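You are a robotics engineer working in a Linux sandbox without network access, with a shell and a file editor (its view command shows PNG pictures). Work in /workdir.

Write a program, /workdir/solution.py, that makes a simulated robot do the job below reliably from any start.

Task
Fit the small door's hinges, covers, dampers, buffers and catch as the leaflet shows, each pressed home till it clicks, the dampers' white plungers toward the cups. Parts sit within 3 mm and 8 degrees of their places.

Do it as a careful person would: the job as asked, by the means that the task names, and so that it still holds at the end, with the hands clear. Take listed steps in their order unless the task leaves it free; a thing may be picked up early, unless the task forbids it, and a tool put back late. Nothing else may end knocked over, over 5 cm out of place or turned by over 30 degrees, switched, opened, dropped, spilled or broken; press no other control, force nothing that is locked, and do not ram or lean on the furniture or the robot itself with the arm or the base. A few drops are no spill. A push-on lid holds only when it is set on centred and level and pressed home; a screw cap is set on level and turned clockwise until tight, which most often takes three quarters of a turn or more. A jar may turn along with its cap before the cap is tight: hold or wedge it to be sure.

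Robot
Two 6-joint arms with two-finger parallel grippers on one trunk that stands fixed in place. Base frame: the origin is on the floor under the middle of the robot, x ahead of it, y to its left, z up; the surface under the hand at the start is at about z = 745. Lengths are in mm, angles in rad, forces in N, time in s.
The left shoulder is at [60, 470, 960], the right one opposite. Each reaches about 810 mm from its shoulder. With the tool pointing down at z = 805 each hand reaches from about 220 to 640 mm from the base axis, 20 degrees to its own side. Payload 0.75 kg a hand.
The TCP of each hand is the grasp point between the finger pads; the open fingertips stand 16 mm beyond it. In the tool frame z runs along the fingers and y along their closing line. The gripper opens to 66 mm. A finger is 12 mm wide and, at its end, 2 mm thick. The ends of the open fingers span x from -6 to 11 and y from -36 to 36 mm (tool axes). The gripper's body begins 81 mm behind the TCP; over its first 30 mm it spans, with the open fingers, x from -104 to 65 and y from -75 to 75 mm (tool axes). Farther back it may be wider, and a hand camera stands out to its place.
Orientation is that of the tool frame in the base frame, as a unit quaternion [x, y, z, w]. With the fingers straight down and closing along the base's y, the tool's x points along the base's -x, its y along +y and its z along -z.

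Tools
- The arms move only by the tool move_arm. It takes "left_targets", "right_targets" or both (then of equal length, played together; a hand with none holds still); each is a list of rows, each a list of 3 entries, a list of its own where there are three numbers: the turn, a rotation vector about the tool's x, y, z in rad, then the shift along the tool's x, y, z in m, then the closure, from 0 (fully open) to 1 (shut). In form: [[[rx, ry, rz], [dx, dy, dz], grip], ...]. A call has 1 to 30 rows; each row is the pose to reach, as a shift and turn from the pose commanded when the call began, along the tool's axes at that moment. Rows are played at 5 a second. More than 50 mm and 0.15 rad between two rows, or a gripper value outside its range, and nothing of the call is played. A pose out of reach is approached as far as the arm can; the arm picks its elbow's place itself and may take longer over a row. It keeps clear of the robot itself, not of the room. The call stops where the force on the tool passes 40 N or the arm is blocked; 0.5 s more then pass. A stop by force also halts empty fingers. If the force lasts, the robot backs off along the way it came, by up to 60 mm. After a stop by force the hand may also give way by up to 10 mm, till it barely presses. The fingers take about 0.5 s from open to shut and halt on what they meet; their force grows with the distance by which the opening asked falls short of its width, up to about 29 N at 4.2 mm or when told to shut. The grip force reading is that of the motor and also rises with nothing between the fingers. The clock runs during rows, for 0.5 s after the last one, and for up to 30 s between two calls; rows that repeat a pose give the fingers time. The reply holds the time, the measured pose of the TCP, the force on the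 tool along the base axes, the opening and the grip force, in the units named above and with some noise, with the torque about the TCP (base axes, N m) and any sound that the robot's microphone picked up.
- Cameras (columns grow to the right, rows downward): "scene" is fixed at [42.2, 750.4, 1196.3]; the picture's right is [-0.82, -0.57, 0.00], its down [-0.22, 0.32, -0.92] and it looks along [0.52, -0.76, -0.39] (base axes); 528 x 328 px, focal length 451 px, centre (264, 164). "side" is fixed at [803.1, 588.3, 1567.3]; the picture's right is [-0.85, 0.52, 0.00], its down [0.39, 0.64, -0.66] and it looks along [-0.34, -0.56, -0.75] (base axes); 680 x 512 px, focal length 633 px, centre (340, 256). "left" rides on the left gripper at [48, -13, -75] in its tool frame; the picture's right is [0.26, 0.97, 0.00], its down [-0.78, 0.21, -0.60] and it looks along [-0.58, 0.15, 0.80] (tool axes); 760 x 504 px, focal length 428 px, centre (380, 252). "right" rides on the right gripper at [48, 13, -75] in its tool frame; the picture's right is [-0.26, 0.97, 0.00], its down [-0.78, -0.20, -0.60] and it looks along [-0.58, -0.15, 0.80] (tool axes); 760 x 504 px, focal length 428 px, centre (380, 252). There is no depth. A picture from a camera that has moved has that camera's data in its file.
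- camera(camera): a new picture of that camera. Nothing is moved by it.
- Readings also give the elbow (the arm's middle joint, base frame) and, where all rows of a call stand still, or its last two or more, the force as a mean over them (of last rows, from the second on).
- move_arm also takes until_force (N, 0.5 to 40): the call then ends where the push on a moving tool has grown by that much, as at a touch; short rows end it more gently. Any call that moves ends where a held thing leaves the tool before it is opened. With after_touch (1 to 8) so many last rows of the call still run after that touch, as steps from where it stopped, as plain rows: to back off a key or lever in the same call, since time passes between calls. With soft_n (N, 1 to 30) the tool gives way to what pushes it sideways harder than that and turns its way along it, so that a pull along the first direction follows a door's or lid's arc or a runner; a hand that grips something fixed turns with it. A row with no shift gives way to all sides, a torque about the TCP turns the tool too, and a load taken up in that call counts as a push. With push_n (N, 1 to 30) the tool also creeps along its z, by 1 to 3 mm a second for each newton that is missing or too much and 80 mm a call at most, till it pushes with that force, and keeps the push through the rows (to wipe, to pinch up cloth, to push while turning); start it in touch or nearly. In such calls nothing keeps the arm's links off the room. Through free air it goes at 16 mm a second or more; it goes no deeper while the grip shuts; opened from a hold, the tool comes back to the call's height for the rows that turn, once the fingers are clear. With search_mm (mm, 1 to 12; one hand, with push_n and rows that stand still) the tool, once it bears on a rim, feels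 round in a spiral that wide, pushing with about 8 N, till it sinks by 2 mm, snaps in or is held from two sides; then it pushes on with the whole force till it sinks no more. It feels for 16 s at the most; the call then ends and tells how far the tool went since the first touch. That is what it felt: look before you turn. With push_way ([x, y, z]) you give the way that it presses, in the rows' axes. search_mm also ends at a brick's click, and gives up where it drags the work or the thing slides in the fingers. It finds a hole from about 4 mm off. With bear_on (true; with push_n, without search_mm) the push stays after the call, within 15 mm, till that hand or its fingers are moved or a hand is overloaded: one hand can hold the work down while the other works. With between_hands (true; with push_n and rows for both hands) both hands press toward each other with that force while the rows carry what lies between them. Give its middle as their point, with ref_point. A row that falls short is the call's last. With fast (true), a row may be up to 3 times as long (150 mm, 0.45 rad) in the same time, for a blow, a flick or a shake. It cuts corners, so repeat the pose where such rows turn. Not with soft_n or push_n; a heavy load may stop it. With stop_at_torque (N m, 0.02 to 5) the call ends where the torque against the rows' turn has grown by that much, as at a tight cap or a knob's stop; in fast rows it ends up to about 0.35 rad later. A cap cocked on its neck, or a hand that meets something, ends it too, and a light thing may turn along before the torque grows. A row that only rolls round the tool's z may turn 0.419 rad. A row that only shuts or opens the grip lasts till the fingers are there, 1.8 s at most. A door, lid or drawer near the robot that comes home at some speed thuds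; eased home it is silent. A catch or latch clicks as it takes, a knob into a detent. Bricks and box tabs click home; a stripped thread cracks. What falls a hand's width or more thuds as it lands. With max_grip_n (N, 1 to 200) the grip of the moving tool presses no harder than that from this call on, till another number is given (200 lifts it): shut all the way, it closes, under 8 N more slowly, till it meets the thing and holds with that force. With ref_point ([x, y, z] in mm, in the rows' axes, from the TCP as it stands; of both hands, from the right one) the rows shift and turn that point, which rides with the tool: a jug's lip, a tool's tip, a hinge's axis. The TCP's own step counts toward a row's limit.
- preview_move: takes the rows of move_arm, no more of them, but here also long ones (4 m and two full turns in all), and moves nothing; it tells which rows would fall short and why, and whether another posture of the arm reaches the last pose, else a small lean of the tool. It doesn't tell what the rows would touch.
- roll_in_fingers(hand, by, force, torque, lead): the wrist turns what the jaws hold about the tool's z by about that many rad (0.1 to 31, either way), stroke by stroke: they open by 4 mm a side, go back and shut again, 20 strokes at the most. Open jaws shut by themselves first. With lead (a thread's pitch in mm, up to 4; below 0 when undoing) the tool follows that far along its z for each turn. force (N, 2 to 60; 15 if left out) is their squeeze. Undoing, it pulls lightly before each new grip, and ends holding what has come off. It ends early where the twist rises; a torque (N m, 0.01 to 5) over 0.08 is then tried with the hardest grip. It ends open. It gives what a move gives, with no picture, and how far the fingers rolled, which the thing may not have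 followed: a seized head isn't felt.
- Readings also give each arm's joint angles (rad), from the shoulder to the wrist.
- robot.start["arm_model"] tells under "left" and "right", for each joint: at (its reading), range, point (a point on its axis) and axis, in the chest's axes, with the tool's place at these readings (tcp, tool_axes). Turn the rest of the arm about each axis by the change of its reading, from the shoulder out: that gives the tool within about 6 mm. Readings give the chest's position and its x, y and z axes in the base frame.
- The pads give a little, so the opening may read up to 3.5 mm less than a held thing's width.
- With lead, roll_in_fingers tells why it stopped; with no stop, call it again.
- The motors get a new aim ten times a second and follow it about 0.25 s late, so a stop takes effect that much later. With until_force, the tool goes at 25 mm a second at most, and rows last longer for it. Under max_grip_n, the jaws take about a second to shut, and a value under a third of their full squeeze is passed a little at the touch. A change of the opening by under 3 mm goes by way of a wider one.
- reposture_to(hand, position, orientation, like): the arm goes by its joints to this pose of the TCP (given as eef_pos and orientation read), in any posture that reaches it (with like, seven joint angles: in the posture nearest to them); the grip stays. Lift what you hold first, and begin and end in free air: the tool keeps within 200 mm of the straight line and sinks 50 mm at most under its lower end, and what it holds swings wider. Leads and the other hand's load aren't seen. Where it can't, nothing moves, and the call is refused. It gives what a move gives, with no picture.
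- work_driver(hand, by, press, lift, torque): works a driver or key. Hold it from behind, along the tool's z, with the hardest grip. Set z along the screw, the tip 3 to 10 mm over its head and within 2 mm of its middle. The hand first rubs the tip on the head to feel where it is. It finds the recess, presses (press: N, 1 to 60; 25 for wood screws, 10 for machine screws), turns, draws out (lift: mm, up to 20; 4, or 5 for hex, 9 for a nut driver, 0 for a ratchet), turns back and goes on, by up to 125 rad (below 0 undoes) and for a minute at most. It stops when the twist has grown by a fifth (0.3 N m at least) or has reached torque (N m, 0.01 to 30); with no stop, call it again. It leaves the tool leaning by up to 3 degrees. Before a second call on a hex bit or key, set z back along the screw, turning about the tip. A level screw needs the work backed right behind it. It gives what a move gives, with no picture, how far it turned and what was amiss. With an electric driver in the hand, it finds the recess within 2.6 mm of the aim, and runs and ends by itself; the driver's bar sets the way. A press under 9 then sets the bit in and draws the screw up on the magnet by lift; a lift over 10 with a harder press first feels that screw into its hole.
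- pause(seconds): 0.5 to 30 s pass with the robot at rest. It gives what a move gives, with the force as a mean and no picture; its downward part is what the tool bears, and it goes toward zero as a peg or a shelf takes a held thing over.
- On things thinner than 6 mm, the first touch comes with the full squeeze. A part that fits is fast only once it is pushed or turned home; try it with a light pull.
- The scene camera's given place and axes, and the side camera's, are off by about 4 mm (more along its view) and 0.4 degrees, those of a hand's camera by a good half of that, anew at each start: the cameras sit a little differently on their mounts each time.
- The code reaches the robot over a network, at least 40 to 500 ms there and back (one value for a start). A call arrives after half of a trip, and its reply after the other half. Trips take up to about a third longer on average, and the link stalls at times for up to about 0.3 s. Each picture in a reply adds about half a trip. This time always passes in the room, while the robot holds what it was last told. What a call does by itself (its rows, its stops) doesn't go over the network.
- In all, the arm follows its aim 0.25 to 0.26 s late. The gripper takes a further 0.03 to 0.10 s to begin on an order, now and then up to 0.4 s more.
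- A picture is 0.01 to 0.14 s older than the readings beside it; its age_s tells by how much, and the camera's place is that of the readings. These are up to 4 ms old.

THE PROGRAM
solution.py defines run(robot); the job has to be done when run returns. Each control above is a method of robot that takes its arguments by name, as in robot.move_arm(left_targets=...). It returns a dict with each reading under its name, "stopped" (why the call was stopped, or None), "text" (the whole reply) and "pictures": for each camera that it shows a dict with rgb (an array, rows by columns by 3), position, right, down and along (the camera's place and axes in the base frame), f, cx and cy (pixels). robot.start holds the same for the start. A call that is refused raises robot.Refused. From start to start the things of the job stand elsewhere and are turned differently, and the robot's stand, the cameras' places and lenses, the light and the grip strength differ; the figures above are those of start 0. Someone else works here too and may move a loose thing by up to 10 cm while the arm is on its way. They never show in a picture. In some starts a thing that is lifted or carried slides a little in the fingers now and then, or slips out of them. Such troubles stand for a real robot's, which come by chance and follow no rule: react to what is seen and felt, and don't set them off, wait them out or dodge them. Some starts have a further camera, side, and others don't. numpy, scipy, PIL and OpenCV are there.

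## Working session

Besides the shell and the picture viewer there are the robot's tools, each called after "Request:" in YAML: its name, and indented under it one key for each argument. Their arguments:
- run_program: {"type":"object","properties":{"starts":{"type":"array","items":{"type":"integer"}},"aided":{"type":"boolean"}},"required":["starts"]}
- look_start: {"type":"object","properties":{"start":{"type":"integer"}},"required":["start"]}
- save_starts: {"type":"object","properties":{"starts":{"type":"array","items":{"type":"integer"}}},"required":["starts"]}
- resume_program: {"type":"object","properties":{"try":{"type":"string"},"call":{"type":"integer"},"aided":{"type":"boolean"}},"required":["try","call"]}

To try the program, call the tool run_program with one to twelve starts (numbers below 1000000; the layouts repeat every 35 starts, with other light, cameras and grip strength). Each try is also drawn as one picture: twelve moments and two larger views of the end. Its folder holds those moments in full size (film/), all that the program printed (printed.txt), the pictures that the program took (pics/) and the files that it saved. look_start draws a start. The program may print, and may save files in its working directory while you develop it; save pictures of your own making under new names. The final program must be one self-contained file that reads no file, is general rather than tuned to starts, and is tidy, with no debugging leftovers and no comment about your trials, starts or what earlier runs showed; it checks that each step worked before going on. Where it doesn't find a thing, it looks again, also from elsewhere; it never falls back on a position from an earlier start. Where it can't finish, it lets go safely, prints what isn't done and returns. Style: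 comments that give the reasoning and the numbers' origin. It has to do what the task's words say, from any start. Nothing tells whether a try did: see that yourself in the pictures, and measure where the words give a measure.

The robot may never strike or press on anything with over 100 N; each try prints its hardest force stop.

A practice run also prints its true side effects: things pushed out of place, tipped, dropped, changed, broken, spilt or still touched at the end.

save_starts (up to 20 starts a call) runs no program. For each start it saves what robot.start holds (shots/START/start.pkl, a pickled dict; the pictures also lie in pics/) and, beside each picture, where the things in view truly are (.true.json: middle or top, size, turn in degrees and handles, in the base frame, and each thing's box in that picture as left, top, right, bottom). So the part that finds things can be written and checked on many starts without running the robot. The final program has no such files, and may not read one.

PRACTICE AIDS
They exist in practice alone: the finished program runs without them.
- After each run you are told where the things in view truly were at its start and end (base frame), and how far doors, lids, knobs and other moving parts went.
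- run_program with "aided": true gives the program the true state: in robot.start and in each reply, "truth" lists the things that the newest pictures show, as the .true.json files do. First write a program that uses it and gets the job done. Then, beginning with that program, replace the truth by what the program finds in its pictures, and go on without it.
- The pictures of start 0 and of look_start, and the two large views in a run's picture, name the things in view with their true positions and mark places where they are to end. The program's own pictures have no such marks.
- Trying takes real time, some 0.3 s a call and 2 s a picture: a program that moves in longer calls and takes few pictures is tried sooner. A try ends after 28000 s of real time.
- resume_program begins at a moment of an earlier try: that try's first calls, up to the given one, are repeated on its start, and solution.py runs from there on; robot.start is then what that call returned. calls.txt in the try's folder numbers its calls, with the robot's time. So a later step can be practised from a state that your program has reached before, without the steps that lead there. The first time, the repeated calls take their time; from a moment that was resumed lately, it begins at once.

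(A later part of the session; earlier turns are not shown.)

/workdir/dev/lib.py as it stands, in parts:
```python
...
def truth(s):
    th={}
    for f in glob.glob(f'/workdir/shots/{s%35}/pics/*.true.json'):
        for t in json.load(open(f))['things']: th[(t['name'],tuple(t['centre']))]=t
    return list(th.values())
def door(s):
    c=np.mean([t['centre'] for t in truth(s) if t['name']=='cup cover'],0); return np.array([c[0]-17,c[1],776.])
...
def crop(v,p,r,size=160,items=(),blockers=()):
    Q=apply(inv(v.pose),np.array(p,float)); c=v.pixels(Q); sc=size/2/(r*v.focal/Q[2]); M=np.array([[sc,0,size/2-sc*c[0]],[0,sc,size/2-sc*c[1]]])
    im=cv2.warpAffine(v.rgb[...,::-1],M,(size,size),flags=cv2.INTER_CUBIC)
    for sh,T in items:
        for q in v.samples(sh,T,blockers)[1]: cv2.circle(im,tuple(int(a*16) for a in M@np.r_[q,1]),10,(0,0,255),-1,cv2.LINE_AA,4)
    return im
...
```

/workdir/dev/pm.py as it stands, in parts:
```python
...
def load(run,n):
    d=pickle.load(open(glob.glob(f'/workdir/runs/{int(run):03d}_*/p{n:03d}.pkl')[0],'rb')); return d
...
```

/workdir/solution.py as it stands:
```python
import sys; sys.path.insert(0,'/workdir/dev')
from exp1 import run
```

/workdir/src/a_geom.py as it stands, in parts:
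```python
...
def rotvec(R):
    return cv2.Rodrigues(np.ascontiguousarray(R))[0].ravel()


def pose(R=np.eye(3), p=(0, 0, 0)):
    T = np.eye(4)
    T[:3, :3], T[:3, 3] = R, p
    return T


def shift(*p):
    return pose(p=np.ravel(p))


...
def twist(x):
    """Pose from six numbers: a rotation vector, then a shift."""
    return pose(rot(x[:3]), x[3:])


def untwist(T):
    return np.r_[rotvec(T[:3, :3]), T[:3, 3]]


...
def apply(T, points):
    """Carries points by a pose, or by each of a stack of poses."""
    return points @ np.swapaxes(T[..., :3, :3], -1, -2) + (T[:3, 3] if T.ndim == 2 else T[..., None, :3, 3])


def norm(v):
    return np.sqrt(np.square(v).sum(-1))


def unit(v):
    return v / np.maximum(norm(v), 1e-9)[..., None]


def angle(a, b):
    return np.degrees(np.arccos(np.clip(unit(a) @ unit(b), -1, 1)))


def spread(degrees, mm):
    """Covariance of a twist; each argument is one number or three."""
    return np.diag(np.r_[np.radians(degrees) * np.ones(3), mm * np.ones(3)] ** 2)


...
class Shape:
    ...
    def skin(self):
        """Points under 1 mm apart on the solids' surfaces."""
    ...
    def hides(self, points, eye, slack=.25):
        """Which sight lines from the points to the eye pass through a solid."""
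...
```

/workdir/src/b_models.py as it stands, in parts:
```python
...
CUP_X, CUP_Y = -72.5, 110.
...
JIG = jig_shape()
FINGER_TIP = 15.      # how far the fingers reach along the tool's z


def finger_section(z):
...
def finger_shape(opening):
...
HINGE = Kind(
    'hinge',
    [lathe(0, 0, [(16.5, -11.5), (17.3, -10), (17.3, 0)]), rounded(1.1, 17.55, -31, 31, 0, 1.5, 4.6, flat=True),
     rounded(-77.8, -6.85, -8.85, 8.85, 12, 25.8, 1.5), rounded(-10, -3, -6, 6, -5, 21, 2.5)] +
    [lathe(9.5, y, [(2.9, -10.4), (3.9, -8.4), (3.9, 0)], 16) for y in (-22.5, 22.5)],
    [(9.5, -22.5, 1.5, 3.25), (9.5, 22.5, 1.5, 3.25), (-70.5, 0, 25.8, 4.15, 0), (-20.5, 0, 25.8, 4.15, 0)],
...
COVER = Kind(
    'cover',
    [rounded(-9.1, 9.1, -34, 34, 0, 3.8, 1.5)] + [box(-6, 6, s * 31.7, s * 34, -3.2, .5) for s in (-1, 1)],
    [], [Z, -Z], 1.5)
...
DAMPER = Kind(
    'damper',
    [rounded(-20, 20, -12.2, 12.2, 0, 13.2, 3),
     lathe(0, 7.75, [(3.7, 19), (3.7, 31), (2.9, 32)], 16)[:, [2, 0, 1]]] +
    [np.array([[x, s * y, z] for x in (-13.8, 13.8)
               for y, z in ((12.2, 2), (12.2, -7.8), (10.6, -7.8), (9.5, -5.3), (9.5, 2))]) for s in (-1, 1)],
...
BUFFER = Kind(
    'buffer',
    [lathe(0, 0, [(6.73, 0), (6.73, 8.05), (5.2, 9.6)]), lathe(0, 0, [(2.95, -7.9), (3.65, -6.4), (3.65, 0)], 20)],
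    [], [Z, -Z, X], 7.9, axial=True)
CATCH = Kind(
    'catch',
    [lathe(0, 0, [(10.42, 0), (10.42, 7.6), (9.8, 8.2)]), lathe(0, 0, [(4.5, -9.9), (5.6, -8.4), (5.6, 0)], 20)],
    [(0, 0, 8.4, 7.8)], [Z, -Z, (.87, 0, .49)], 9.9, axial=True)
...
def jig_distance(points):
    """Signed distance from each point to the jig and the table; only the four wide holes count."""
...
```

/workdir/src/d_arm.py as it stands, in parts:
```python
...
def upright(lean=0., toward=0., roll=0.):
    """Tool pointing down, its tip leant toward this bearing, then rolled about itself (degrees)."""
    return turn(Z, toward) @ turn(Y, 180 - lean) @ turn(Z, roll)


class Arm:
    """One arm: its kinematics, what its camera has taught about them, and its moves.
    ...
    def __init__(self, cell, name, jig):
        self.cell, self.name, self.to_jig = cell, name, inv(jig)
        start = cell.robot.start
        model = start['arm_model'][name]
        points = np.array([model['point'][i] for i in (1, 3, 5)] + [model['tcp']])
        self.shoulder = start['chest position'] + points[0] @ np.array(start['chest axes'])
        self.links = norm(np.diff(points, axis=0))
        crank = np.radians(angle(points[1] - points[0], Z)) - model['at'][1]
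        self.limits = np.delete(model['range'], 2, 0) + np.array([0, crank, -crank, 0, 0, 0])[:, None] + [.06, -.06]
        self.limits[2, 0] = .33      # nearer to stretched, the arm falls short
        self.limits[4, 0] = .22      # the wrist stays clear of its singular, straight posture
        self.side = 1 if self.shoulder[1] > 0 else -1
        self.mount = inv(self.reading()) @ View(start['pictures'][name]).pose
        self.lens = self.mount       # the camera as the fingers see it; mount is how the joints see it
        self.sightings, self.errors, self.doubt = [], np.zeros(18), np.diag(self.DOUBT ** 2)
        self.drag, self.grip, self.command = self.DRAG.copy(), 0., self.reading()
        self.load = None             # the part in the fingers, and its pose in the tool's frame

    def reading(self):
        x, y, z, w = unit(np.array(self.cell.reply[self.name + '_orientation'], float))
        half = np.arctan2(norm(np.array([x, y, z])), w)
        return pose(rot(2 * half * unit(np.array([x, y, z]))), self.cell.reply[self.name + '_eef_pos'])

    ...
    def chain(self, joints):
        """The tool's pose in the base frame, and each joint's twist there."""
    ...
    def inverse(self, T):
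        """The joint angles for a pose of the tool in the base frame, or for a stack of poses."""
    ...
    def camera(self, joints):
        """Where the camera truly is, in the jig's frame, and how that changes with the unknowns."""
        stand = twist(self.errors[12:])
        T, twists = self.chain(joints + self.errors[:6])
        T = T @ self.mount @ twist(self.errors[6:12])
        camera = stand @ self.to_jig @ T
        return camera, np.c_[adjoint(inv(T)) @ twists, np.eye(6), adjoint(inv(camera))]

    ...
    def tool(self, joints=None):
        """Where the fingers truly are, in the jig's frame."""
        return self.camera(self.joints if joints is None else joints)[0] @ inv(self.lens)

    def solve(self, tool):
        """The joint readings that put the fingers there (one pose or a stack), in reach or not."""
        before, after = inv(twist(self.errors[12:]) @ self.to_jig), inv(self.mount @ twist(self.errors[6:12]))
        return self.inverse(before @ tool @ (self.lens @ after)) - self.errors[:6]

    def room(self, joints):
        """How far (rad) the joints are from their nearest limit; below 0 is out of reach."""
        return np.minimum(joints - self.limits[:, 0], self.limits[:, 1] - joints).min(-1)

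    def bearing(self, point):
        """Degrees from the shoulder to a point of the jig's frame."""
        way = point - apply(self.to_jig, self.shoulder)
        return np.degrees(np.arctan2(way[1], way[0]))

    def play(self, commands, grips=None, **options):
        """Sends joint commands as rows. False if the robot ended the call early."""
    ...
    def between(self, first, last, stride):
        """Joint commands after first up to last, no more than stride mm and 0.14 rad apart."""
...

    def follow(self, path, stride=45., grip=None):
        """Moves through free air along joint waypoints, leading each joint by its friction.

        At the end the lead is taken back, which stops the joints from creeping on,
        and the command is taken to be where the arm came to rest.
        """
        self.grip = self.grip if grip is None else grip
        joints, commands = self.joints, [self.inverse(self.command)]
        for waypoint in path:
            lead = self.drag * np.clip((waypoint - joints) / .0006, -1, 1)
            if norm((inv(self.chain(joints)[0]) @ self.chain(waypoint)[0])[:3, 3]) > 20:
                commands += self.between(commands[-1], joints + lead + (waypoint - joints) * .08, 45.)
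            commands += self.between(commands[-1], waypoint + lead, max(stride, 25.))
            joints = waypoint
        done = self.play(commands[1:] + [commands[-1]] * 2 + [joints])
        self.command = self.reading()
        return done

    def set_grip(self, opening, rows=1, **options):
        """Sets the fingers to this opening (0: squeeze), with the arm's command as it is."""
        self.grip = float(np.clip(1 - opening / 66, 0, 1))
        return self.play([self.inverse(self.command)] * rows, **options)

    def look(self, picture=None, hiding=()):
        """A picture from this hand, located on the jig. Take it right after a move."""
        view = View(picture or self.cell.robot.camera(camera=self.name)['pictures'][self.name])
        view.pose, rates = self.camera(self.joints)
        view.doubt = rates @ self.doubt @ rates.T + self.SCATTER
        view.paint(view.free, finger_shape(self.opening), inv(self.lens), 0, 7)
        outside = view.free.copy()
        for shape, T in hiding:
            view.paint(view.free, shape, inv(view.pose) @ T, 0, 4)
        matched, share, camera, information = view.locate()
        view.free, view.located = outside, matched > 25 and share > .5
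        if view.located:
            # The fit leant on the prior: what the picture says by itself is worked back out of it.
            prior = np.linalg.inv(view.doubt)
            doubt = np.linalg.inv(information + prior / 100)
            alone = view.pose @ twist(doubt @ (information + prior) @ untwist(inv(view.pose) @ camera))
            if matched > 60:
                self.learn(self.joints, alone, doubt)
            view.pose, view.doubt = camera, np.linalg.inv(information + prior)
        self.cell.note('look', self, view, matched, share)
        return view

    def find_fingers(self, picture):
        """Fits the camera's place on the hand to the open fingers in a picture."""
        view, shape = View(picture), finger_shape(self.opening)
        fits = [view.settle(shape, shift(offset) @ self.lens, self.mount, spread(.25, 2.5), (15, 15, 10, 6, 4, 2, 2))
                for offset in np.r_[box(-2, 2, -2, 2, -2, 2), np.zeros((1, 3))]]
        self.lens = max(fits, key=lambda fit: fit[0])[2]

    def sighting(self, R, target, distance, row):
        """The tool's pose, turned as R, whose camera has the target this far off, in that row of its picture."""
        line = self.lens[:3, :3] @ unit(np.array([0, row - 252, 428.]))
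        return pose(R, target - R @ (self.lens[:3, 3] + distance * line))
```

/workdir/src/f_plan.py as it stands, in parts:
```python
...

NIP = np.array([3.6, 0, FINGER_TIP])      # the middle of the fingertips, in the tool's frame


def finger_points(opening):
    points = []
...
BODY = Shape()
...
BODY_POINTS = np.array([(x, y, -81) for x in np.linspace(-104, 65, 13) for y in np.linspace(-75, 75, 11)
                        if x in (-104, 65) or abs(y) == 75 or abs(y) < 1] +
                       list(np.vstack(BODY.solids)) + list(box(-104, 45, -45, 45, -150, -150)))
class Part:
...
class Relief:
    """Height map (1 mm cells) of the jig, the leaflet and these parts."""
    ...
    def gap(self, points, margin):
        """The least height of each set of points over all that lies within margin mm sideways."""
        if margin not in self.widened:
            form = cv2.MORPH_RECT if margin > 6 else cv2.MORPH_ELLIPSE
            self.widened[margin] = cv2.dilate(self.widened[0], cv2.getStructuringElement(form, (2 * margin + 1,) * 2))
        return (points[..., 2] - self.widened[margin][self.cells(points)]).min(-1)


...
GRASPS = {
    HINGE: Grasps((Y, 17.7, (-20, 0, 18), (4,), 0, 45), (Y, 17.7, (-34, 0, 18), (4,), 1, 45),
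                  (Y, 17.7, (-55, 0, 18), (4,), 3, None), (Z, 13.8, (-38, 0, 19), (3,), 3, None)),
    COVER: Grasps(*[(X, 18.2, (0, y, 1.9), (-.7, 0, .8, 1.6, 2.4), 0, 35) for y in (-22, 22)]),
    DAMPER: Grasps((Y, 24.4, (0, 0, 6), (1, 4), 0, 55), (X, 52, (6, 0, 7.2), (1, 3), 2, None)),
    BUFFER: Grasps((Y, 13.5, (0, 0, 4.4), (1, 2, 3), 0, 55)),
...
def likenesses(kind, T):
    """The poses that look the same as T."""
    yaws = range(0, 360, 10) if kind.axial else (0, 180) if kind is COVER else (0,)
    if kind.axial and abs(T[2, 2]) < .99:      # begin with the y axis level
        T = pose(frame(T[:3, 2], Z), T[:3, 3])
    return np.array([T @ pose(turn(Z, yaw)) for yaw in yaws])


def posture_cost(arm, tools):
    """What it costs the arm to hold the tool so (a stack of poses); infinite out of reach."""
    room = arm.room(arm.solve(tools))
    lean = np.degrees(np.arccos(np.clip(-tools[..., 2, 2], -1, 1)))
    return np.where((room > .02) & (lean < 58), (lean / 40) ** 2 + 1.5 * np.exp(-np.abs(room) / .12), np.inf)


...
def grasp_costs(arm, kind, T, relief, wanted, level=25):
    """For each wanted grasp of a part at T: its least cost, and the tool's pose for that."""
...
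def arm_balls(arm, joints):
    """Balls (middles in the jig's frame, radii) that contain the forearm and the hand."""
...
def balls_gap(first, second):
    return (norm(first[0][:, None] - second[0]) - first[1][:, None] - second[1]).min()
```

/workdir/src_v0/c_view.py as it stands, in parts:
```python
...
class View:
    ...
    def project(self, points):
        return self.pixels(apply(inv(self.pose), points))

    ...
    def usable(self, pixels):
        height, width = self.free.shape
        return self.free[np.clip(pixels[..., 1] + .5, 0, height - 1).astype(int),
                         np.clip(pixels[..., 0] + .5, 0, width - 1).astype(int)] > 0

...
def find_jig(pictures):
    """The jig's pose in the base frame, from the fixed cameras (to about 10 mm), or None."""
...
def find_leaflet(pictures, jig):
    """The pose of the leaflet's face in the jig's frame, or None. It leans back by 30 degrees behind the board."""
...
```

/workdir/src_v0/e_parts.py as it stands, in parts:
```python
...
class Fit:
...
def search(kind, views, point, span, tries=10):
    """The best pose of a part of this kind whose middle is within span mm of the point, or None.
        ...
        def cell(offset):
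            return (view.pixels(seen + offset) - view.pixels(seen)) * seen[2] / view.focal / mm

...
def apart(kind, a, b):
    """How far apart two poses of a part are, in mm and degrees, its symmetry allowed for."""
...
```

```bash
cd /workdir
python3 - <<'E'
p='/workdir/src/d_arm.py'; s=open(p).read()
s=s.replace("[:, None] + [.06, -.06]\n","[:, None] + [.06, -.06]\n        self.limits[1, 1] += .06     # the far holes need all that the shoulder has\n")
s=s.replace("""        self.load = None             # the part in the fingers, and its pose in the tool's frame
""","""        self.local = np.eye(4)       # what the last picture added to the unknowns' prediction
        self.load = self.hold = None      # the part in the fingers, and its pose in the tool's frame
""")
s=s.replace("return self.camera(self.joints if joints is None else joints)[0] @ inv(self.lens)","return self.local @ self.camera(self.joints if joints is None else joints)[0] @ inv(self.lens)")
s=s.replace("before, after = inv(twist(self.errors[12:]) @ self.to_jig), inv(self.mount @ twist(self.errors[6:12]))\n        return self.inverse(before @ tool @ (self.lens @ after)) - self.errors[:6]",
"before = inv(self.local @ twist(self.errors[12:]) @ self.to_jig)\n        after = self.lens @ inv(self.mount @ twist(self.errors[6:12]))\n        return self.inverse(before @ tool @ after) - self.errors[:6]")
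s=s.replace("""        self.cell.note('look'""","""        self.local = view.pose @ inv(self.camera(self.joints)[0])
        self.cell.note('look'""")
a=s.index('    def follow('); b=s.index('    def set_grip(')
s=s[:a]+'''    def follow(self, path, stride=45., free=True):
        """Moves along joint waypoints, leading each joint by its friction.

        At the end the lead is taken back, which stops the joints from creeping on.
        In free air the command is then taken to be where the arm came to rest,
        so the next move makes up for any sag.
        """
        joints, commands = self.joints, [self.inverse(self.command)]
        for waypoint in np.clip(path, *self.limits.T):
            lead = self.drag * np.clip((waypoint - joints) / .0006, -1, 1)
            if norm((inv(self.chain(joints)[0]) @ self.chain(waypoint)[0])[:3, 3]) > 20:
                commands += self.between(commands[-1], self.bounded(joints + lead + (waypoint - joints) * .08), 45.)
            commands += self.between(commands[-1], self.bounded(waypoint + lead), max(stride, 25.))
            joints = waypoint
        done = self.play(commands[1:] + [commands[-1]] * 2 + [joints])
        if free:
            self.command = self.reading()
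        return done

    def bounded(self, joints):
        """The nearest command that the robot follows to the end."""
        return np.clip(joints, *(self.limits + [[-.05, .05], [-.05, -.002]] * 1 if False else self.stops).T)

    def line(self, tool, step=8., free=True):
        """Moves the fingers straight to this pose, step mm a row."""
        first = self.tool()
        way = untwist(inv(first) @ tool)
        n = int(max(norm(way[3:]) / step, norm(way[:3]) / .08)) + 1
        return self.follow([self.solve(first @ twist(way * k / n)) for k in range(1, n + 1)], free=free)

    def miss(self, tool):
        """How far the fingertips are from this pose, in mm; a degree counts as 0.4 mm."""
        error = inv(tool) @ self.tool()
        return np.hypot(norm(apply(error, NIP) - NIP), 23 * norm(rotvec(error[:3, :3])))

    def reach(self, tool, within=.35, tries=6):
        """Goes there through free air, and corrects until the readings agree."""
        for _ in range(tries):
            if self.miss(tool) < within or not self.line(tool):
                break
        return self.miss(tool) < 3 * within

'''+s[b:]
s=s.replace("np.clip(joints, *(self.limits + [[-.05, .05], [-.05, -.002]] * 1 if False else self.stops).T)","np.clip(joints, *self.stops.T)")
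s=s.replace("""        self.limits = np.delete(model['range'], 2, 0) + np.array([0, crank, -crank, 0, 0, 0])[:, None] + [.06, -.06]
""","""        self.stops = np.delete(model['range'], 2, 0) + np.array([0, crank, -crank, 0, 0, 0])[:, None] + [.002, -.002]
        self.limits = self.stops + [.06, -.06]
""")
open(p,'w').write(s)
p='/workdir/src/f_plan.py'; s=open(p).read()
s=s.replace("NIP = np.array([3.6, 0, FINGER_TIP])      # the middle of the fingertips, in the tool's frame\n\n\n","")
open(p,'w').write(s)
p='/workdir/src/b_models.py'; s=open(p).read()
s=s.replace("FINGER_TIP = 15.      # how far the fingers reach along the tool's z\n","FINGER_TIP = 15.      # how far the fingers reach along the tool's z\nNIP = np.array([3.6, 0, FINGER_TIP])      # the middle of the fingertips\n")
open(p,'w').write(s)
E
cat > src/g_cell.py <<'E'


# ---------------------------------------------------------------- the cell

class Setback(Exception):
    """A step did not go as planned; the part is looked for anew."""


class Cell:
    """The robot and what it knows of its table."""

    def __init__(self, robot, jig):
        self.robot, self.reply, self.parts, self.clicks = robot, robot.start, [], 0
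        pictures = robot.start['pictures']
        self.leaflet = find_leaflet(pictures, jig)
        self.arms = [Arm(self, name, jig) for name in HANDS]
        self.mapped = None, None
        for arm in self.arms:
            arm.find_fingers(pictures[arm.name])
            arm.look(pictures[arm.name])

    def call(self, name, **arguments):
        self.reply = getattr(self.robot, name)(**arguments)
        self.clicks += 'click' in self.reply['text']
        return self.reply

    def other(self, arm):
        return self.arms[arm is self.arms[0]]

    def relief(self, without=None):
        parts = [p for p in self.parts if p is not without and all(p is not arm.load for arm in self.arms)]
        key = [p.pose.tolist() for p in parts]
        if key != self.mapped[0]:
            self.mapped = key, Relief(self.leaflet, parts)
        return self.mapped[1]

    def headroom(self, arm, tools):
        """How high the hand and its load are over everything within 12 mm sideways."""
        points = np.r_[finger_points(arm.opening)[::3], BODY_POINTS]
        if arm.load:
            points = np.r_[points, apply(arm.hold, arm.load.kind.skin[::25])]
        return self.relief().gap(apply(tools, points), 12)

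    def above(self, arm, tool):
        """The pose straight over this one from which the hand may travel: lagging joints cut corners by 20 mm."""
        return shift(0, 0, max(0, 22 - self.headroom(arm, tool))) @ tool

    def home(self, arm):
        return pose(upright(), [-230, arm.side * 330, 230])

    def travel(self, arm, tool, exact=False):
        """Takes the hand to a pose: straight up, across by a way that is clear, and straight down."""
        if self.headroom(arm, arm.tool()) < 19:
            arm.line(self.above(arm, arm.tool()), 12)
        other, entry = self.other(arm), self.above(arm, tool)
        start, goal = arm.joints, np.clip(arm.solve(entry), *arm.limits.T)
        raised = np.array([0, -.1, 0, 0, 0, 0])
        ways = [[goal]] + [[start + k * raised, goal + k * raised, goal] for k in (.6, 1.5, 3)] + [
            [start + k * raised, arm.solve(self.home(arm)), goal + k * raised, goal] for k in (0, 1.5, 3)]
        for way in ways:
            steps = [q for a, b in zip([start] + way, way) for q in arm.between(a, b, 30)]
            if self.headroom(arm, np.array([arm.tool(q) for q in steps])).min() > 14:
                break
        else:
            raise Setback('no clear way')
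        balls = arm_balls(other, other.joints)
        if min(balls_gap(arm_balls(arm, q), balls) for q in steps) < min(15, balls_gap(arm_balls(arm, start), balls)):
            if other.miss(self.home(other)) > 60 and not other.load:
                self.park(other)
        if not arm.follow(way):
            raise Setback('stopped on the way')
        if entry[2, 3] > tool[2, 3] + 1:
            arm.reach(entry, 2)
            arm.line(tool)
        if exact:
            arm.reach(tool)

    def park(self, arm):
        self.travel(arm, self.home(arm))

    def hand_shapes(self, arm):
        tool = arm.tool()
        return [(finger_shape(arm.opening), tool), (BODY, tool)]

    def look(self, arm, without=None):
        """A picture from this hand, with all that may stand in front of a part noted in it."""
        hands = self.hand_shapes(self.other(arm))
        view = arm.look(hiding=hands + [(p.kind.shape, p.pose) for p in self.parts])
        view.blockers = [(shape, inv(view.pose) @ T) for shape, T in hands + [(JIG, np.eye(4))] + [
            (p.kind.shape, p.pose) for p in self.parts if p is not without and without and
            norm(p.middle - without.middle) < 90]]
        return view

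    def outlooks(self, arm, target, distances, rolls=(0,), swings=(0,)):
        """Poses in reach and in free air from which this hand's camera sees the target, and their costs."""
        tools = np.array([arm.sighting(upright(lean, arm.bearing(target) + swing, roll), target, distance, 170)
                          for lean in (-15, 0, 10, 20, 30, 40, 50) for swing in swings for roll in rolls
                          for distance in distances])
        costs = posture_cost(arm, tools)
        good = np.isfinite(costs)
        good[good] = self.headroom(arm, tools[good]) > 22
        return tools[good], costs[good]

    def watch(self, arm, part, tool):
        """Sets the other hand's camera where it best sees the part that this arm will hold at that pose."""
        eye, T = self.other(arm), tool @ arm.hold
        points = apply(T, part.kind.skin[::len(part.kind.skin) // 120])
        points = points[points[:, 2] < T[2, 3] + 14]
        target, balls = points.mean(0), arm_balls(arm, arm.solve(tool))
        shapes = [(finger_shape(arm.opening), tool), (BODY, tool)] + [
            (p.kind.shape, p.pose) for p in self.parts if p is not part and norm(p.middle - target) < 90]
        own = (tool @ arm.lens)[:3, 3] - target
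        tools, costs = self.outlooks(eye, target, (170, 200, 235, 275, 320, 370, 430), (-40, 0, 40), range(-60, 61, 20))
        lines = (tools @ eye.lens)[:, :3, 3] - target
        merits = 200 / norm(lines) * norm(np.cross(unit(lines), unit(own))) / (1 + .1 * costs)
        merits *= np.minimum(unit(lines)[:, 2] / .45, 1)
        best = 0, None
        for i in np.argsort(-merits):
            if merits[i] > best[0] and balls_gap(arm_balls(eye, eye.solve(tools[i])), balls) > 25:
                hidden = np.any([shape.hides(apply(inv(S), points), apply(inv(S), target + lines[i]), 0)
                                 for shape, S in shapes], 0)
                best = max(best, (merits[i] * (1.05 - hidden.mean()), i))
        if best[1] is None:
            raise Setback('no place to watch from')
        self.travel(eye, tools[best[1]])

    def inspect(self, arm, part):
        """Three close pictures of a loose part from different sides; they give its pose."""
        tools, costs = self.outlooks(arm, part.middle, (180, 220, 270, 340), range(-90, 91, 30), (-40, 0, 40))
        lines = (tools @ arm.lens)[:, :3, 3] - part.middle
        costs = .3 * costs + norm(lines) / 100 + 6 * np.maximum(.6 - unit(lines)[:, 2], 0)
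        chosen = []
        for _ in range(3):
            chosen.append(costs.argmin())
            costs = costs + 3 * np.exp(-(norm(unit(lines) - unit(lines[chosen[-1]])) / .6) ** 2)
        chosen.sort(key=lambda i: arm.solve(tools[i])[5] * (1 if arm.joints[5] < 0 else -1))
        views = []
        for i in chosen:
            self.travel(arm, tools[i])
            views.append(self.look(arm, part))
        return views
E
cat > dev/dbg.py <<'E'
from lib import *
KINDS={'press-in hinge':HINGE,'hinge damper':DAMPER,'door buffer':BUFFER,'magnet catch':CATCH,'cup cover':COVER}
def which(robot):
    p=robot.start['left_eef_pos']+robot.start['right_eef_pos']
    return int(np.argmin([np.abs(np.array(start(s)['left_eef_pos']+start(s)['right_eef_pos'])-p).sum() for s in range(35)]))
LOG=dict(n=0,L=[],label='',calls=0,F=[])
def note(s,what,arm,view,matched,share):
    e=untwist(inv(arm.camera(arm.joints)[0])@view.pose); n=LOG['n']; view.n=n
    print('  look',n,LOG['label'],arm.name,int(matched),round(share,2),'res',np.degrees(e[:3]),e[3:])
    cv2.imwrite(f'v{n:03d}.png',view.rgb[...,::-1])
    LOG['L'].append(dict(n=n,h=arm.name,label=LOG['label'],pose=view.pose,doubt=view.doubt,f=view.focal,opening=arm.opening,lens=arm.lens,joints=arm.joints,located=view.located,matched=matched,share=share,
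       tools={a.name:(a.tool(),a.opening,a.hold) for a in s.arms},parts=[(p.kind.name,p.pose) for p in s.parts])); LOG['n']+=1
    pickle.dump(LOG['L'],open('views.pkl','wb'))
Cell.note=note
_call=Cell.call
def call(s,name,**kw):
    r=_call(s,name,**kw); LOG['calls']+=1
    extra=[l for l in r['text'].split('\n') if not l.startswith(('left_','right_','time_s','chest','stops so far')) and 'mean force' not in l]
    if extra or r['stopped']: print('   >>',r['stopped'],extra)
    return r
Cell.call=call
_follow=Arm.follow
def follow(a,path,*k,**kw):
    q0=a.joints; r=_follow(a,path,*k,**kw); LOG['F'].append((a.name,LOG['label'],q0,np.array(path),a.joints,a.drag.copy(),kw)); pickle.dump(LOG['F'],open('follow.pkl','wb')); return r
Arm.follow=follow
def label(t): LOG['label']=t; print('==',t,'calls',LOG['calls'],'cpu',round(time.process_time()))
def fmt(T): e=untwist(T); return f'{e[3:]} deg {np.degrees(e[:3]).round(1)}'
E
cat > dev/exp2.py <<'E'
from dbg import *
import traceback
def seats():
    S=[]
    for k,x,z in ((HINGE,0,0),(COVER,9.5,1.5),(DAMPER,-45.5,25.8)): S+=[(k,shift(CUP_X+x,y,z)) for y in (CUP_Y,-CUP_Y)]
    return S+[(BUFFER,shift(73,155,0)),(BUFFER,shift(73,-155,0)),(CATCH,shift(73,0,0))]
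def nearest(kind,seat,T):
    if kind.axial: 
        v=np.cross(T[:3,2],Z); return pose(rot(unit(v)*np.radians(angle(T[:3,2],Z)))@T[:3,:3],seat[:3,3])
    return min(likenesses(kind,seat),key=lambda S:norm(rotvec(S[:3,:3].T@T[:3,:3])))
def force(a): return np.array(a.cell.reply.get(a.name+'_mean force',a.cell.reply[a.name+'_force']))
def press(a,tool,point,forces,tag):
    q=a.solve(tool); n0=a.cell.clicks
    for f in forces:
        T,tw=a.chain(q); p=apply(T,apply(inv(tool),point)); J=(tw[3:]+np.cross(tw[:3].T,p).T)
        tau=J.T@np.array([0,0,-f]); cmd=a.bounded(q+tau/a.STIFFNESS+a.drag*np.clip(tau/(a.drag*a.STIFFNESS*.5),-1,1))
        ok=a.play(a.between(a.inverse(a.command),cmd,6)+[cmd]*3)
        print('   press',tag,f,'F',force(a),'tip',apply(a.tool()@inv(tool),point)-point,'rot',np.degrees(rotvec((a.tool()@inv(tool))[:3,:3])),'c-q',(cmd-a.joints)*1000,'open',a.opening)
        if a.cell.clicks>n0 or not ok: break
    a.play(a.between(a.inverse(a.command),a.joints,10))
    return a.cell.clicks>n0
def do(c,kind,seat):
    rel=c.relief(); best=None
    for part in [p for p in c.parts if p.kind is kind and p.seat is None]:
        for a in c.arms:
            cost=grasp_costs(a,kind,shift(0,0,1)@seat,rel,GRASPS[kind].seating>0)[0]+GRASPS[kind].costs
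            cost=cost+grasp_costs(a,kind,part.pose,c.relief(part),np.isfinite(cost))[0]
            if np.isfinite(cost.min()) and (best is None or cost.min()<best[0]): best=cost.min(),part,a
    if best is None: print('NO DIRECT',kind.name); return False
    _,part,a=best; eye=c.other(a); label(f'inspect {kind.name}')
    V=c.inspect(a,part); f=search(kind,V,part.middle,.5*kind.radius+3) if kind is not COVER else Fit(kind,part.pose,V,(2,2,1.4,1,.5))
    print('fit',round(f.share,2),f.matched.round(),'moved',apart(kind,f.pose,part.pose),'gap',jig_distance(apply(f.pose,kind.corners)).min())
    if f.share<.4: print('LOST'); return False
    part.pose=f.pose; G=GRASPS[kind]
    cs,ts=grasp_costs(a,kind,shift(0,0,1)@seat,c.relief(),G.seating>0); cp,tp=grasp_costs(a,kind,part.pose,c.relief(part),np.isfinite(cs)); cost=cs+cp+G.costs; i=cost.argmin()
    if not np.isfinite(cost[i]): print('NO GRASP'); return False
    tool,w=tp[i],G.widths[i]; print('grasp',i,cs[i],cp[i],G.costs[i],fmt(G.tools[i]),'lean',angle(tool[:3,2],-Z),angle(ts[i][:3,2],-Z))
    label(f'pick {kind.name}'); a.set_grip(w+10); c.travel(a,tool@shift(0,0,-35)); v=c.look(a,part); f2=Fit(kind,part.pose,V+[v],(1.4,1,.5)); print('last look',(f2.matched/f2.total),fmt(inv(part.pose)@f2.pose))
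    tool=f2.pose@inv(part.pose)@tool; part.pose=f2.pose
    a.reach(tool@shift(0,0,-22),.8); a.line(tool@shift(0,0,-3),5); ok=a.reach(tool); print('at grasp',ok,fmt(inv(tool)@a.tool()))
    q=a.inverse(a.command); a.play([q]*6,[1-(w+d)/66 for d in (7,4,1,-2,-5,-5)]); a.set_grip(0,2); print('closed',a.opening,w,c.reply[a.name+'_gripper_force'],fmt(inv(tool)@a.tool()))
    a.hold=inv(a.tool())@part.pose; a.load=part; a.line(shift(0,0,15)@a.tool(),4); print('lifted',a.opening)
    if abs(a.opening-w+2)>3.5: print('MISSED'); a.load=None; a.set_grip(40); return False
    label(f'hover {kind.name}'); goal=ts[i]@a.hold; goal=nearest(kind,seat,goal); up=lambda h:shift(0,0,h)@goal@inv(a.hold)
    c.travel(a,up(kind.depth+25)); c.watch(a,part,up(kind.depth+4)); a.reach(up(kind.depth+6),.8)
    for k in range(2):
        part.pose=a.tool()@a.hold; V=[c.look(a,part),c.look(eye,part)]; T=a.tool()@a.hold
        f=Fit(kind,T,V,(3,2,1.4,1,.7,.5),(T,spread(6,2))); hold=inv(a.tool())@f.pose
        print('in hand',(f.matched/f.total),f.total.round(),'change',fmt(inv(a.hold)@hold),'sd',np.degrees(np.sqrt(f.doubt.diagonal()[:3])),np.sqrt(f.doubt.diagonal()[3:]),'vs goal',fmt(inv(goal)@f.pose),'open',a.opening)
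        cv2.imwrite(f'h{V[0].n:03d}.png',np.hstack([crop(v,f.middle,kind.radius*1.2+8,400,[(kind.shape,inv(v.pose)@f.pose)],v.blockers) for v in V]))
        a.hold=hold; goal=nearest(kind,seat,f.pose); ok=a.reach(up(kind.depth+(3 if k==0 else 1.5)),.25); print('reach',ok,fmt(inv(goal)@a.tool()@a.hold))
    label(f'insert {kind.name}')
    for h in (kind.depth*.5,1,-1):
        a.line(up(h),2,free=False); print('  down to',h,fmt(inv(goal)@a.tool()@a.hold),'F',force(a))
    part.pose=a.tool()@a.hold; V=[c.look(a,part),c.look(eye,part)]; T=a.tool()@a.hold; f=Fit(kind,T,V,(2,1.4,1,.7,.5),(T,spread(6,2))); print('seen',(f.matched/f.total),fmt(inv(goal)@f.pose))
    clicked=press(a,a.tool(),goal[:3,3],(3,6,9,12,16,20,25,30),'held') if c.clicks==c.before else True
    q=a.inverse(a.command); a.play([q]*4,[1-(w+d)/66 for d in (-2,2,6,6)]); a.load=None; part.pose=goal; part.seat=goal
    a.line(a.tool()@shift(0,0,-30),6); label(f'check {kind.name}')
    V=[c.look(a,part),c.look(eye,part)]; f=Fit(kind,goal,V,(3,2,1.4,1,.7,.5),(goal,spread(6,3))); print('RESULT',kind.name,'clicked',clicked,(f.matched/f.total),fmt(inv(goal)@f.pose))
    cv2.imwrite(f'h{V[0].n:03d}.png',np.hstack([crop(v,f.middle,kind.radius*1.2+8,400,[(kind.shape,inv(v.pose)@f.pose)],v.blockers) for v in V]))
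    return True
def run(robot):
    sys.stdout=open('log.txt','w',1)
    c=Cell(robot,find_jig(robot.start['pictures'])); s=which(robot); D=door(s); print('layout',s); V=[]; label('survey')
    for a in c.arms:
        c.park(c.other(a))
        for x,y,roll in ((-120,80,30),(-120,200,30),(-60,300,30),(-40,360,0),(-60,400,-30),(-160,240,-30)):
            t=np.array([x,a.side*y,-25.]); T=np.array([a.sighting(upright(lean,a.bearing(t),-a.side*roll),t,360,215) for lean in (-20,-10,0,10,20,30)])
            c.travel(a,T[np.argmax(a.room(a.solve(T))>.03)]); V.append(c.look(a))
    for t in truth(s):
        if t['name'] in KINDS:
            k=KINDS[t['name']]; p=np.array(t['centre'])-D
            if k is COVER: c.parts.append(Part(k,shift(16.4,np.sign(p[1])*245,-8.5))); continue
            W=sorted([v for v in V if v.usable(v.project(p))],key=lambda v:norm(v.pose[:3,3]-p))[:4]; f=search(k,W,p,.5*k.radius+3)
            print(k.name,p,t['tilt'],len(W),f and (round(f.share,2),(f.middle-p).round(1),round(angle(f.pose[:3,2],Z))))
            c.parts.append(Part(k,f.pose if f else shift(p-k.middle)))
    done={}
    for kind,seat in seats():
        if kind in(COVER,DAMPER) and not done.get((HINGE,seat[1,3])): continue
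        c.before=c.clicks
        try: done[kind,seat[1,3]]=do(c,kind,seat)
        except Exception:
            traceback.print_exc(file=sys.stdout); break
    for a in c.arms: c.park(a)
    label('end')
E
echo "import sys; sys.path.insert(0,'/workdir/dev')
from exp2 import run" > solution.py; cd dev; OMP_NUM_THREADS=1 python3 -c "import exp2"; cat ../solution.py; python3 - <<'E'
import sys; sys.path.insert(0,'/workdir/dev')
from lib import *
for n in range(35):
    T=[t for t in truth(n) if t['name'] in('press-in hinge','hinge damper','door buffer','magnet catch')]
    print(n,door(n)[:2].astype(int),' '.join('%s%d'%(t['name'].split()[-1][0],t['tilt']) for t in sorted(T,key=lambda t:t['name'])))
E
```

```text
import sys; sys.path.insert(0,'/workdir/dev')
from exp2 import run
0 [603 -70] b0 b0 d0 d0 c61 h21 h21
1 [553 -20] b0 b0 d53 d8 c61 h21 h31
2 [553 -70] b90 b0 d0 d0 c0 h27 h21
3 [553 -20] b180 b0 d0 d0 c0 h31 h21
4 [553 -70] b0 b0 d0 d0 c180 h31 h10
5 [ 553 -120] b0 b90 d180 d0 c0 h21 h53
6 [553 -70] b0 b0 d90 d8 c0 h21 h31
7 [553 -20] b0 b0 d0 d0 c0 h21 h31
8 [603 -20] b0 b0 d0 d0 c0 h10 h31
9 [553 -20] b0 b0 d0 d0 c180 h26 h3
10 [553 -20] b180 b0 d0 d90 c0 h10 h10
11 [553 -70] b0 b0 d0 d31 c5 h1 h21
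12 [553 -20] b0 b0 d180 d0 c0 h21 h21
13 [553 -70] b0 b0 d0 d0 c180 h10 h31
14 [553 -70] b0 b0 d0 d90 c0 h21 h21
15 [553 -20] b0 b0 d0 d90 c0 h21 h21
16 [553 -20] b0 b0 d0 d90 c0 h10 h21
17 [553 -20] b0 b0 d7 d180 c61 h10 h31
18 [553  80] b0 b0 d0 d0 c180 h30 h21
19 [553  30] b0 b0 d7 d0 c0 h31 h33
20 [603  80] b0 b0 d90 d0 c0 h31 h34
21 [553 -20] b90 b0 d0 d0 c0 h31 h31
22 [ 553 -120] b180 b180 d0 d0 c0 h21 h21
23 [553 -20] b0 b0 d25 d0 c0 h21 h31
24 [603  30] b0 b0 d0 d90 c0 h21 h10
25 [553 -20] b0 b90 d0 d0 c0 h21 h21
26 [553 -20] b0 b0 d31 d0 c0 h10 h28
27 [553 -20] b0 b0 d180 d0 c0 h27 h0
28 [553  30] b0 b0 d31 d0 c61 h21 h21
29 [553 -70] b0 b0 d0 d0 c0 h21 h10
30 [603 -20] b0 b0 d0 d0 c0 h21 h21
31 [553 -20] b0 b0 d90 d90 c0 h21 h10
32 [603 -70] b0 b0 d0 d0 c0 h26 h31
33 [603  80] b0 b0 d0 d0 c0 h21 h21
34 [553 -20] b0 b0 d0 d0 c0 h0 h29
```

```bash
cd /workdir; ls src dev runs | head -70; cat solution.py
```

```text
dev:
__pycache__
ba.py
cal6.py
cal6b.py
cover.py
crop.py
dbg.py
dq.py
eng.py
ex.py
ex2.py
exp1.py
exp2.py
fing.py
fing2.py
jigba.py
jigba2.py
kin.py
lib.py
ortho.py
partba.py
parts.py
pm.py
t.py
tp.py
ts.py

runs:
003_start30
004_start0
005_start0
006_start0
007_start5
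008_start1
008_start11
008_start17
008_start2
008_start20
008_start23
008_start25
008_start28
008_start3
008_start4
008_start6
008_start9

src:
a_geom.py
b_models.py
c_view.py
d_arm.py
e_parts.py
f_plan.py
g_cell.py
import sys; sys.path.insert(0,'/workdir/dev')
from exp2 import run
```

Request:
run_program:
  starts: [7,29]

```text
start 7: the program ran to its end; ended at 503 s after 309 calls; force stops 1, the hardest at 42 N; side effects: none; picture: runs/009_start7/film.png
truly, at the start (base frame, mm): press-in hinge middle [363.0, -96.0, 759.0], turned 2.0 degrees; press-in hinge middle [378.0, -253.0, 767.0], turned -39.0 degrees; cup cover middle [570.0, 225.0, 768.0], turned -90.0 degrees; cup cover middle [570.0, -265.0, 768.0], turned -90.0 degrees; hinge damper middle [384.0, 35.0, 767.0], turned 84.0 degrees; hinge damper middle [440.0, -431.0, 755.0], turned 141.0 degrees; door buffer middle [514.0, 359.0, 754.0], turned 150.0 degrees; door buffer middle [527.0, -444.0, 754.0], turned 65.0 degrees; magnet catch middle [562.0, -359.0, 766.0], turned 14.0 degrees; door jig board middle [520.0, -20.0, 763.0], turned -90.0 degrees; small cabinet door middle [553.0, -20.0, 766.0], turned -90.0 degrees
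truly, at the end (base frame, mm): press-in hinge middle [450.0, -131.0, 786.0], turned -90.0 degrees; press-in hinge middle [378.0, -253.0, 767.0], turned -38.0 degrees; cup cover middle [570.0, 225.0, 768.0], turned -90.0 degrees; cup cover middle [491.0, -128.0, 783.0], turned -92.0 degrees; hinge damper middle [384.0, 35.0, 767.0], turned 84.0 degrees; hinge damper middle [441.0, -131.0, 806.0], turned -90.0 degrees; door buffer middle [514.0, 359.0, 754.0], turned 150.0 degrees; door buffer middle [527.0, -444.0, 754.0], turned 65.0 degrees; magnet catch middle [623.0, -22.0, 781.0], turned -23.0 degrees
/workdir/dev/exp2.py:49: RuntimeWarning: invalid value encountered in divide
  print('in hand',(f.matched/f.total),f.total.round(),'change',fmt(inv(a.hold)@hold),'sd',np.degrees(np.sqrt(f.doubt.diagonal()[:3])),np.sqrt(f.doubt.diagonal()[3:]),'vs goal',fmt(inv(goal)@f.pose),'open',a.opening)
/workdir/dev/exp2.py:55: RuntimeWarning: invalid value encountered in divide
  part.pose=a.tool()@a.hold; V=[c.look(a,part),c.look(eye,part)]; T=a.tool()@a.hold; f=Fit(kind,T,V,(2,1.4,1,.7,.5),(T,spread(6,2))); print('seen',(f.matched/f.total),fmt(inv(goal)@f.pose))

start 29: the program ran to its end; ended at 451 s after 283 calls; force stops 2, the hardest at 44 N; side effects: none; picture: runs/009_start29/film.png
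truly, at the start (base frame, mm): press-in hinge middle [539.0, 340.0, 759.0], turned 80.0 degrees; press-in hinge middle [387.0, -217.0, 762.0], turned 129.0 degrees; cup cover middle [570.0, 175.0, 768.0], turned -90.0 degrees; cup cover middle [570.0, -315.0, 768.0], turned -90.0 degrees; hinge damper middle [425.0, 290.0, 767.0], turned 42.0 degrees; hinge damper middle [367.0, -460.0, 755.0], turned -14.0 degrees; door buffer middle [586.0, 243.0, 766.0], turned 59.0 degrees; door buffer middle [651.0, -294.0, 766.0], turned -33.0 degrees; magnet catch middle [629.0, -416.0, 766.0], turned 8.0 degrees; door jig board middle [520.0, -70.0, 763.0], turned -90.0 degrees; small cabinet door middle [553.0, -70.0, 766.0], turned -90.0 degrees
truly, at the end (base frame, mm): press-in hinge middle [412.0, 55.0, 785.0], turned -87.0 degrees; press-in hinge middle [422.0, -164.0, 785.0], turned -87.0 degrees; cup cover middle [482.0, 42.0, 774.0], turned -86.0 degrees; cup cover middle [548.0, -294.0, 768.0], turned -87.0 degrees; hinge damper middle [378.0, 304.0, 767.0], turned 44.0 degrees; hinge damper middle [439.0, -487.0, 755.0], turned -19.0 degrees; door buffer middle [540.0, 264.0, 766.0], turned 62.0 degrees; door buffer middle [629.0, -270.0, 766.0], turned -30.0 degrees; magnet catch middle [612.0, -393.0, 766.0], turned 11.0 degrees; door jig board middle [488.0, -51.0, 763.0], turned -87.0 degrees; small cabinet door middle [520.0, -50.0, 766.0], turned -87.0 degrees
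```

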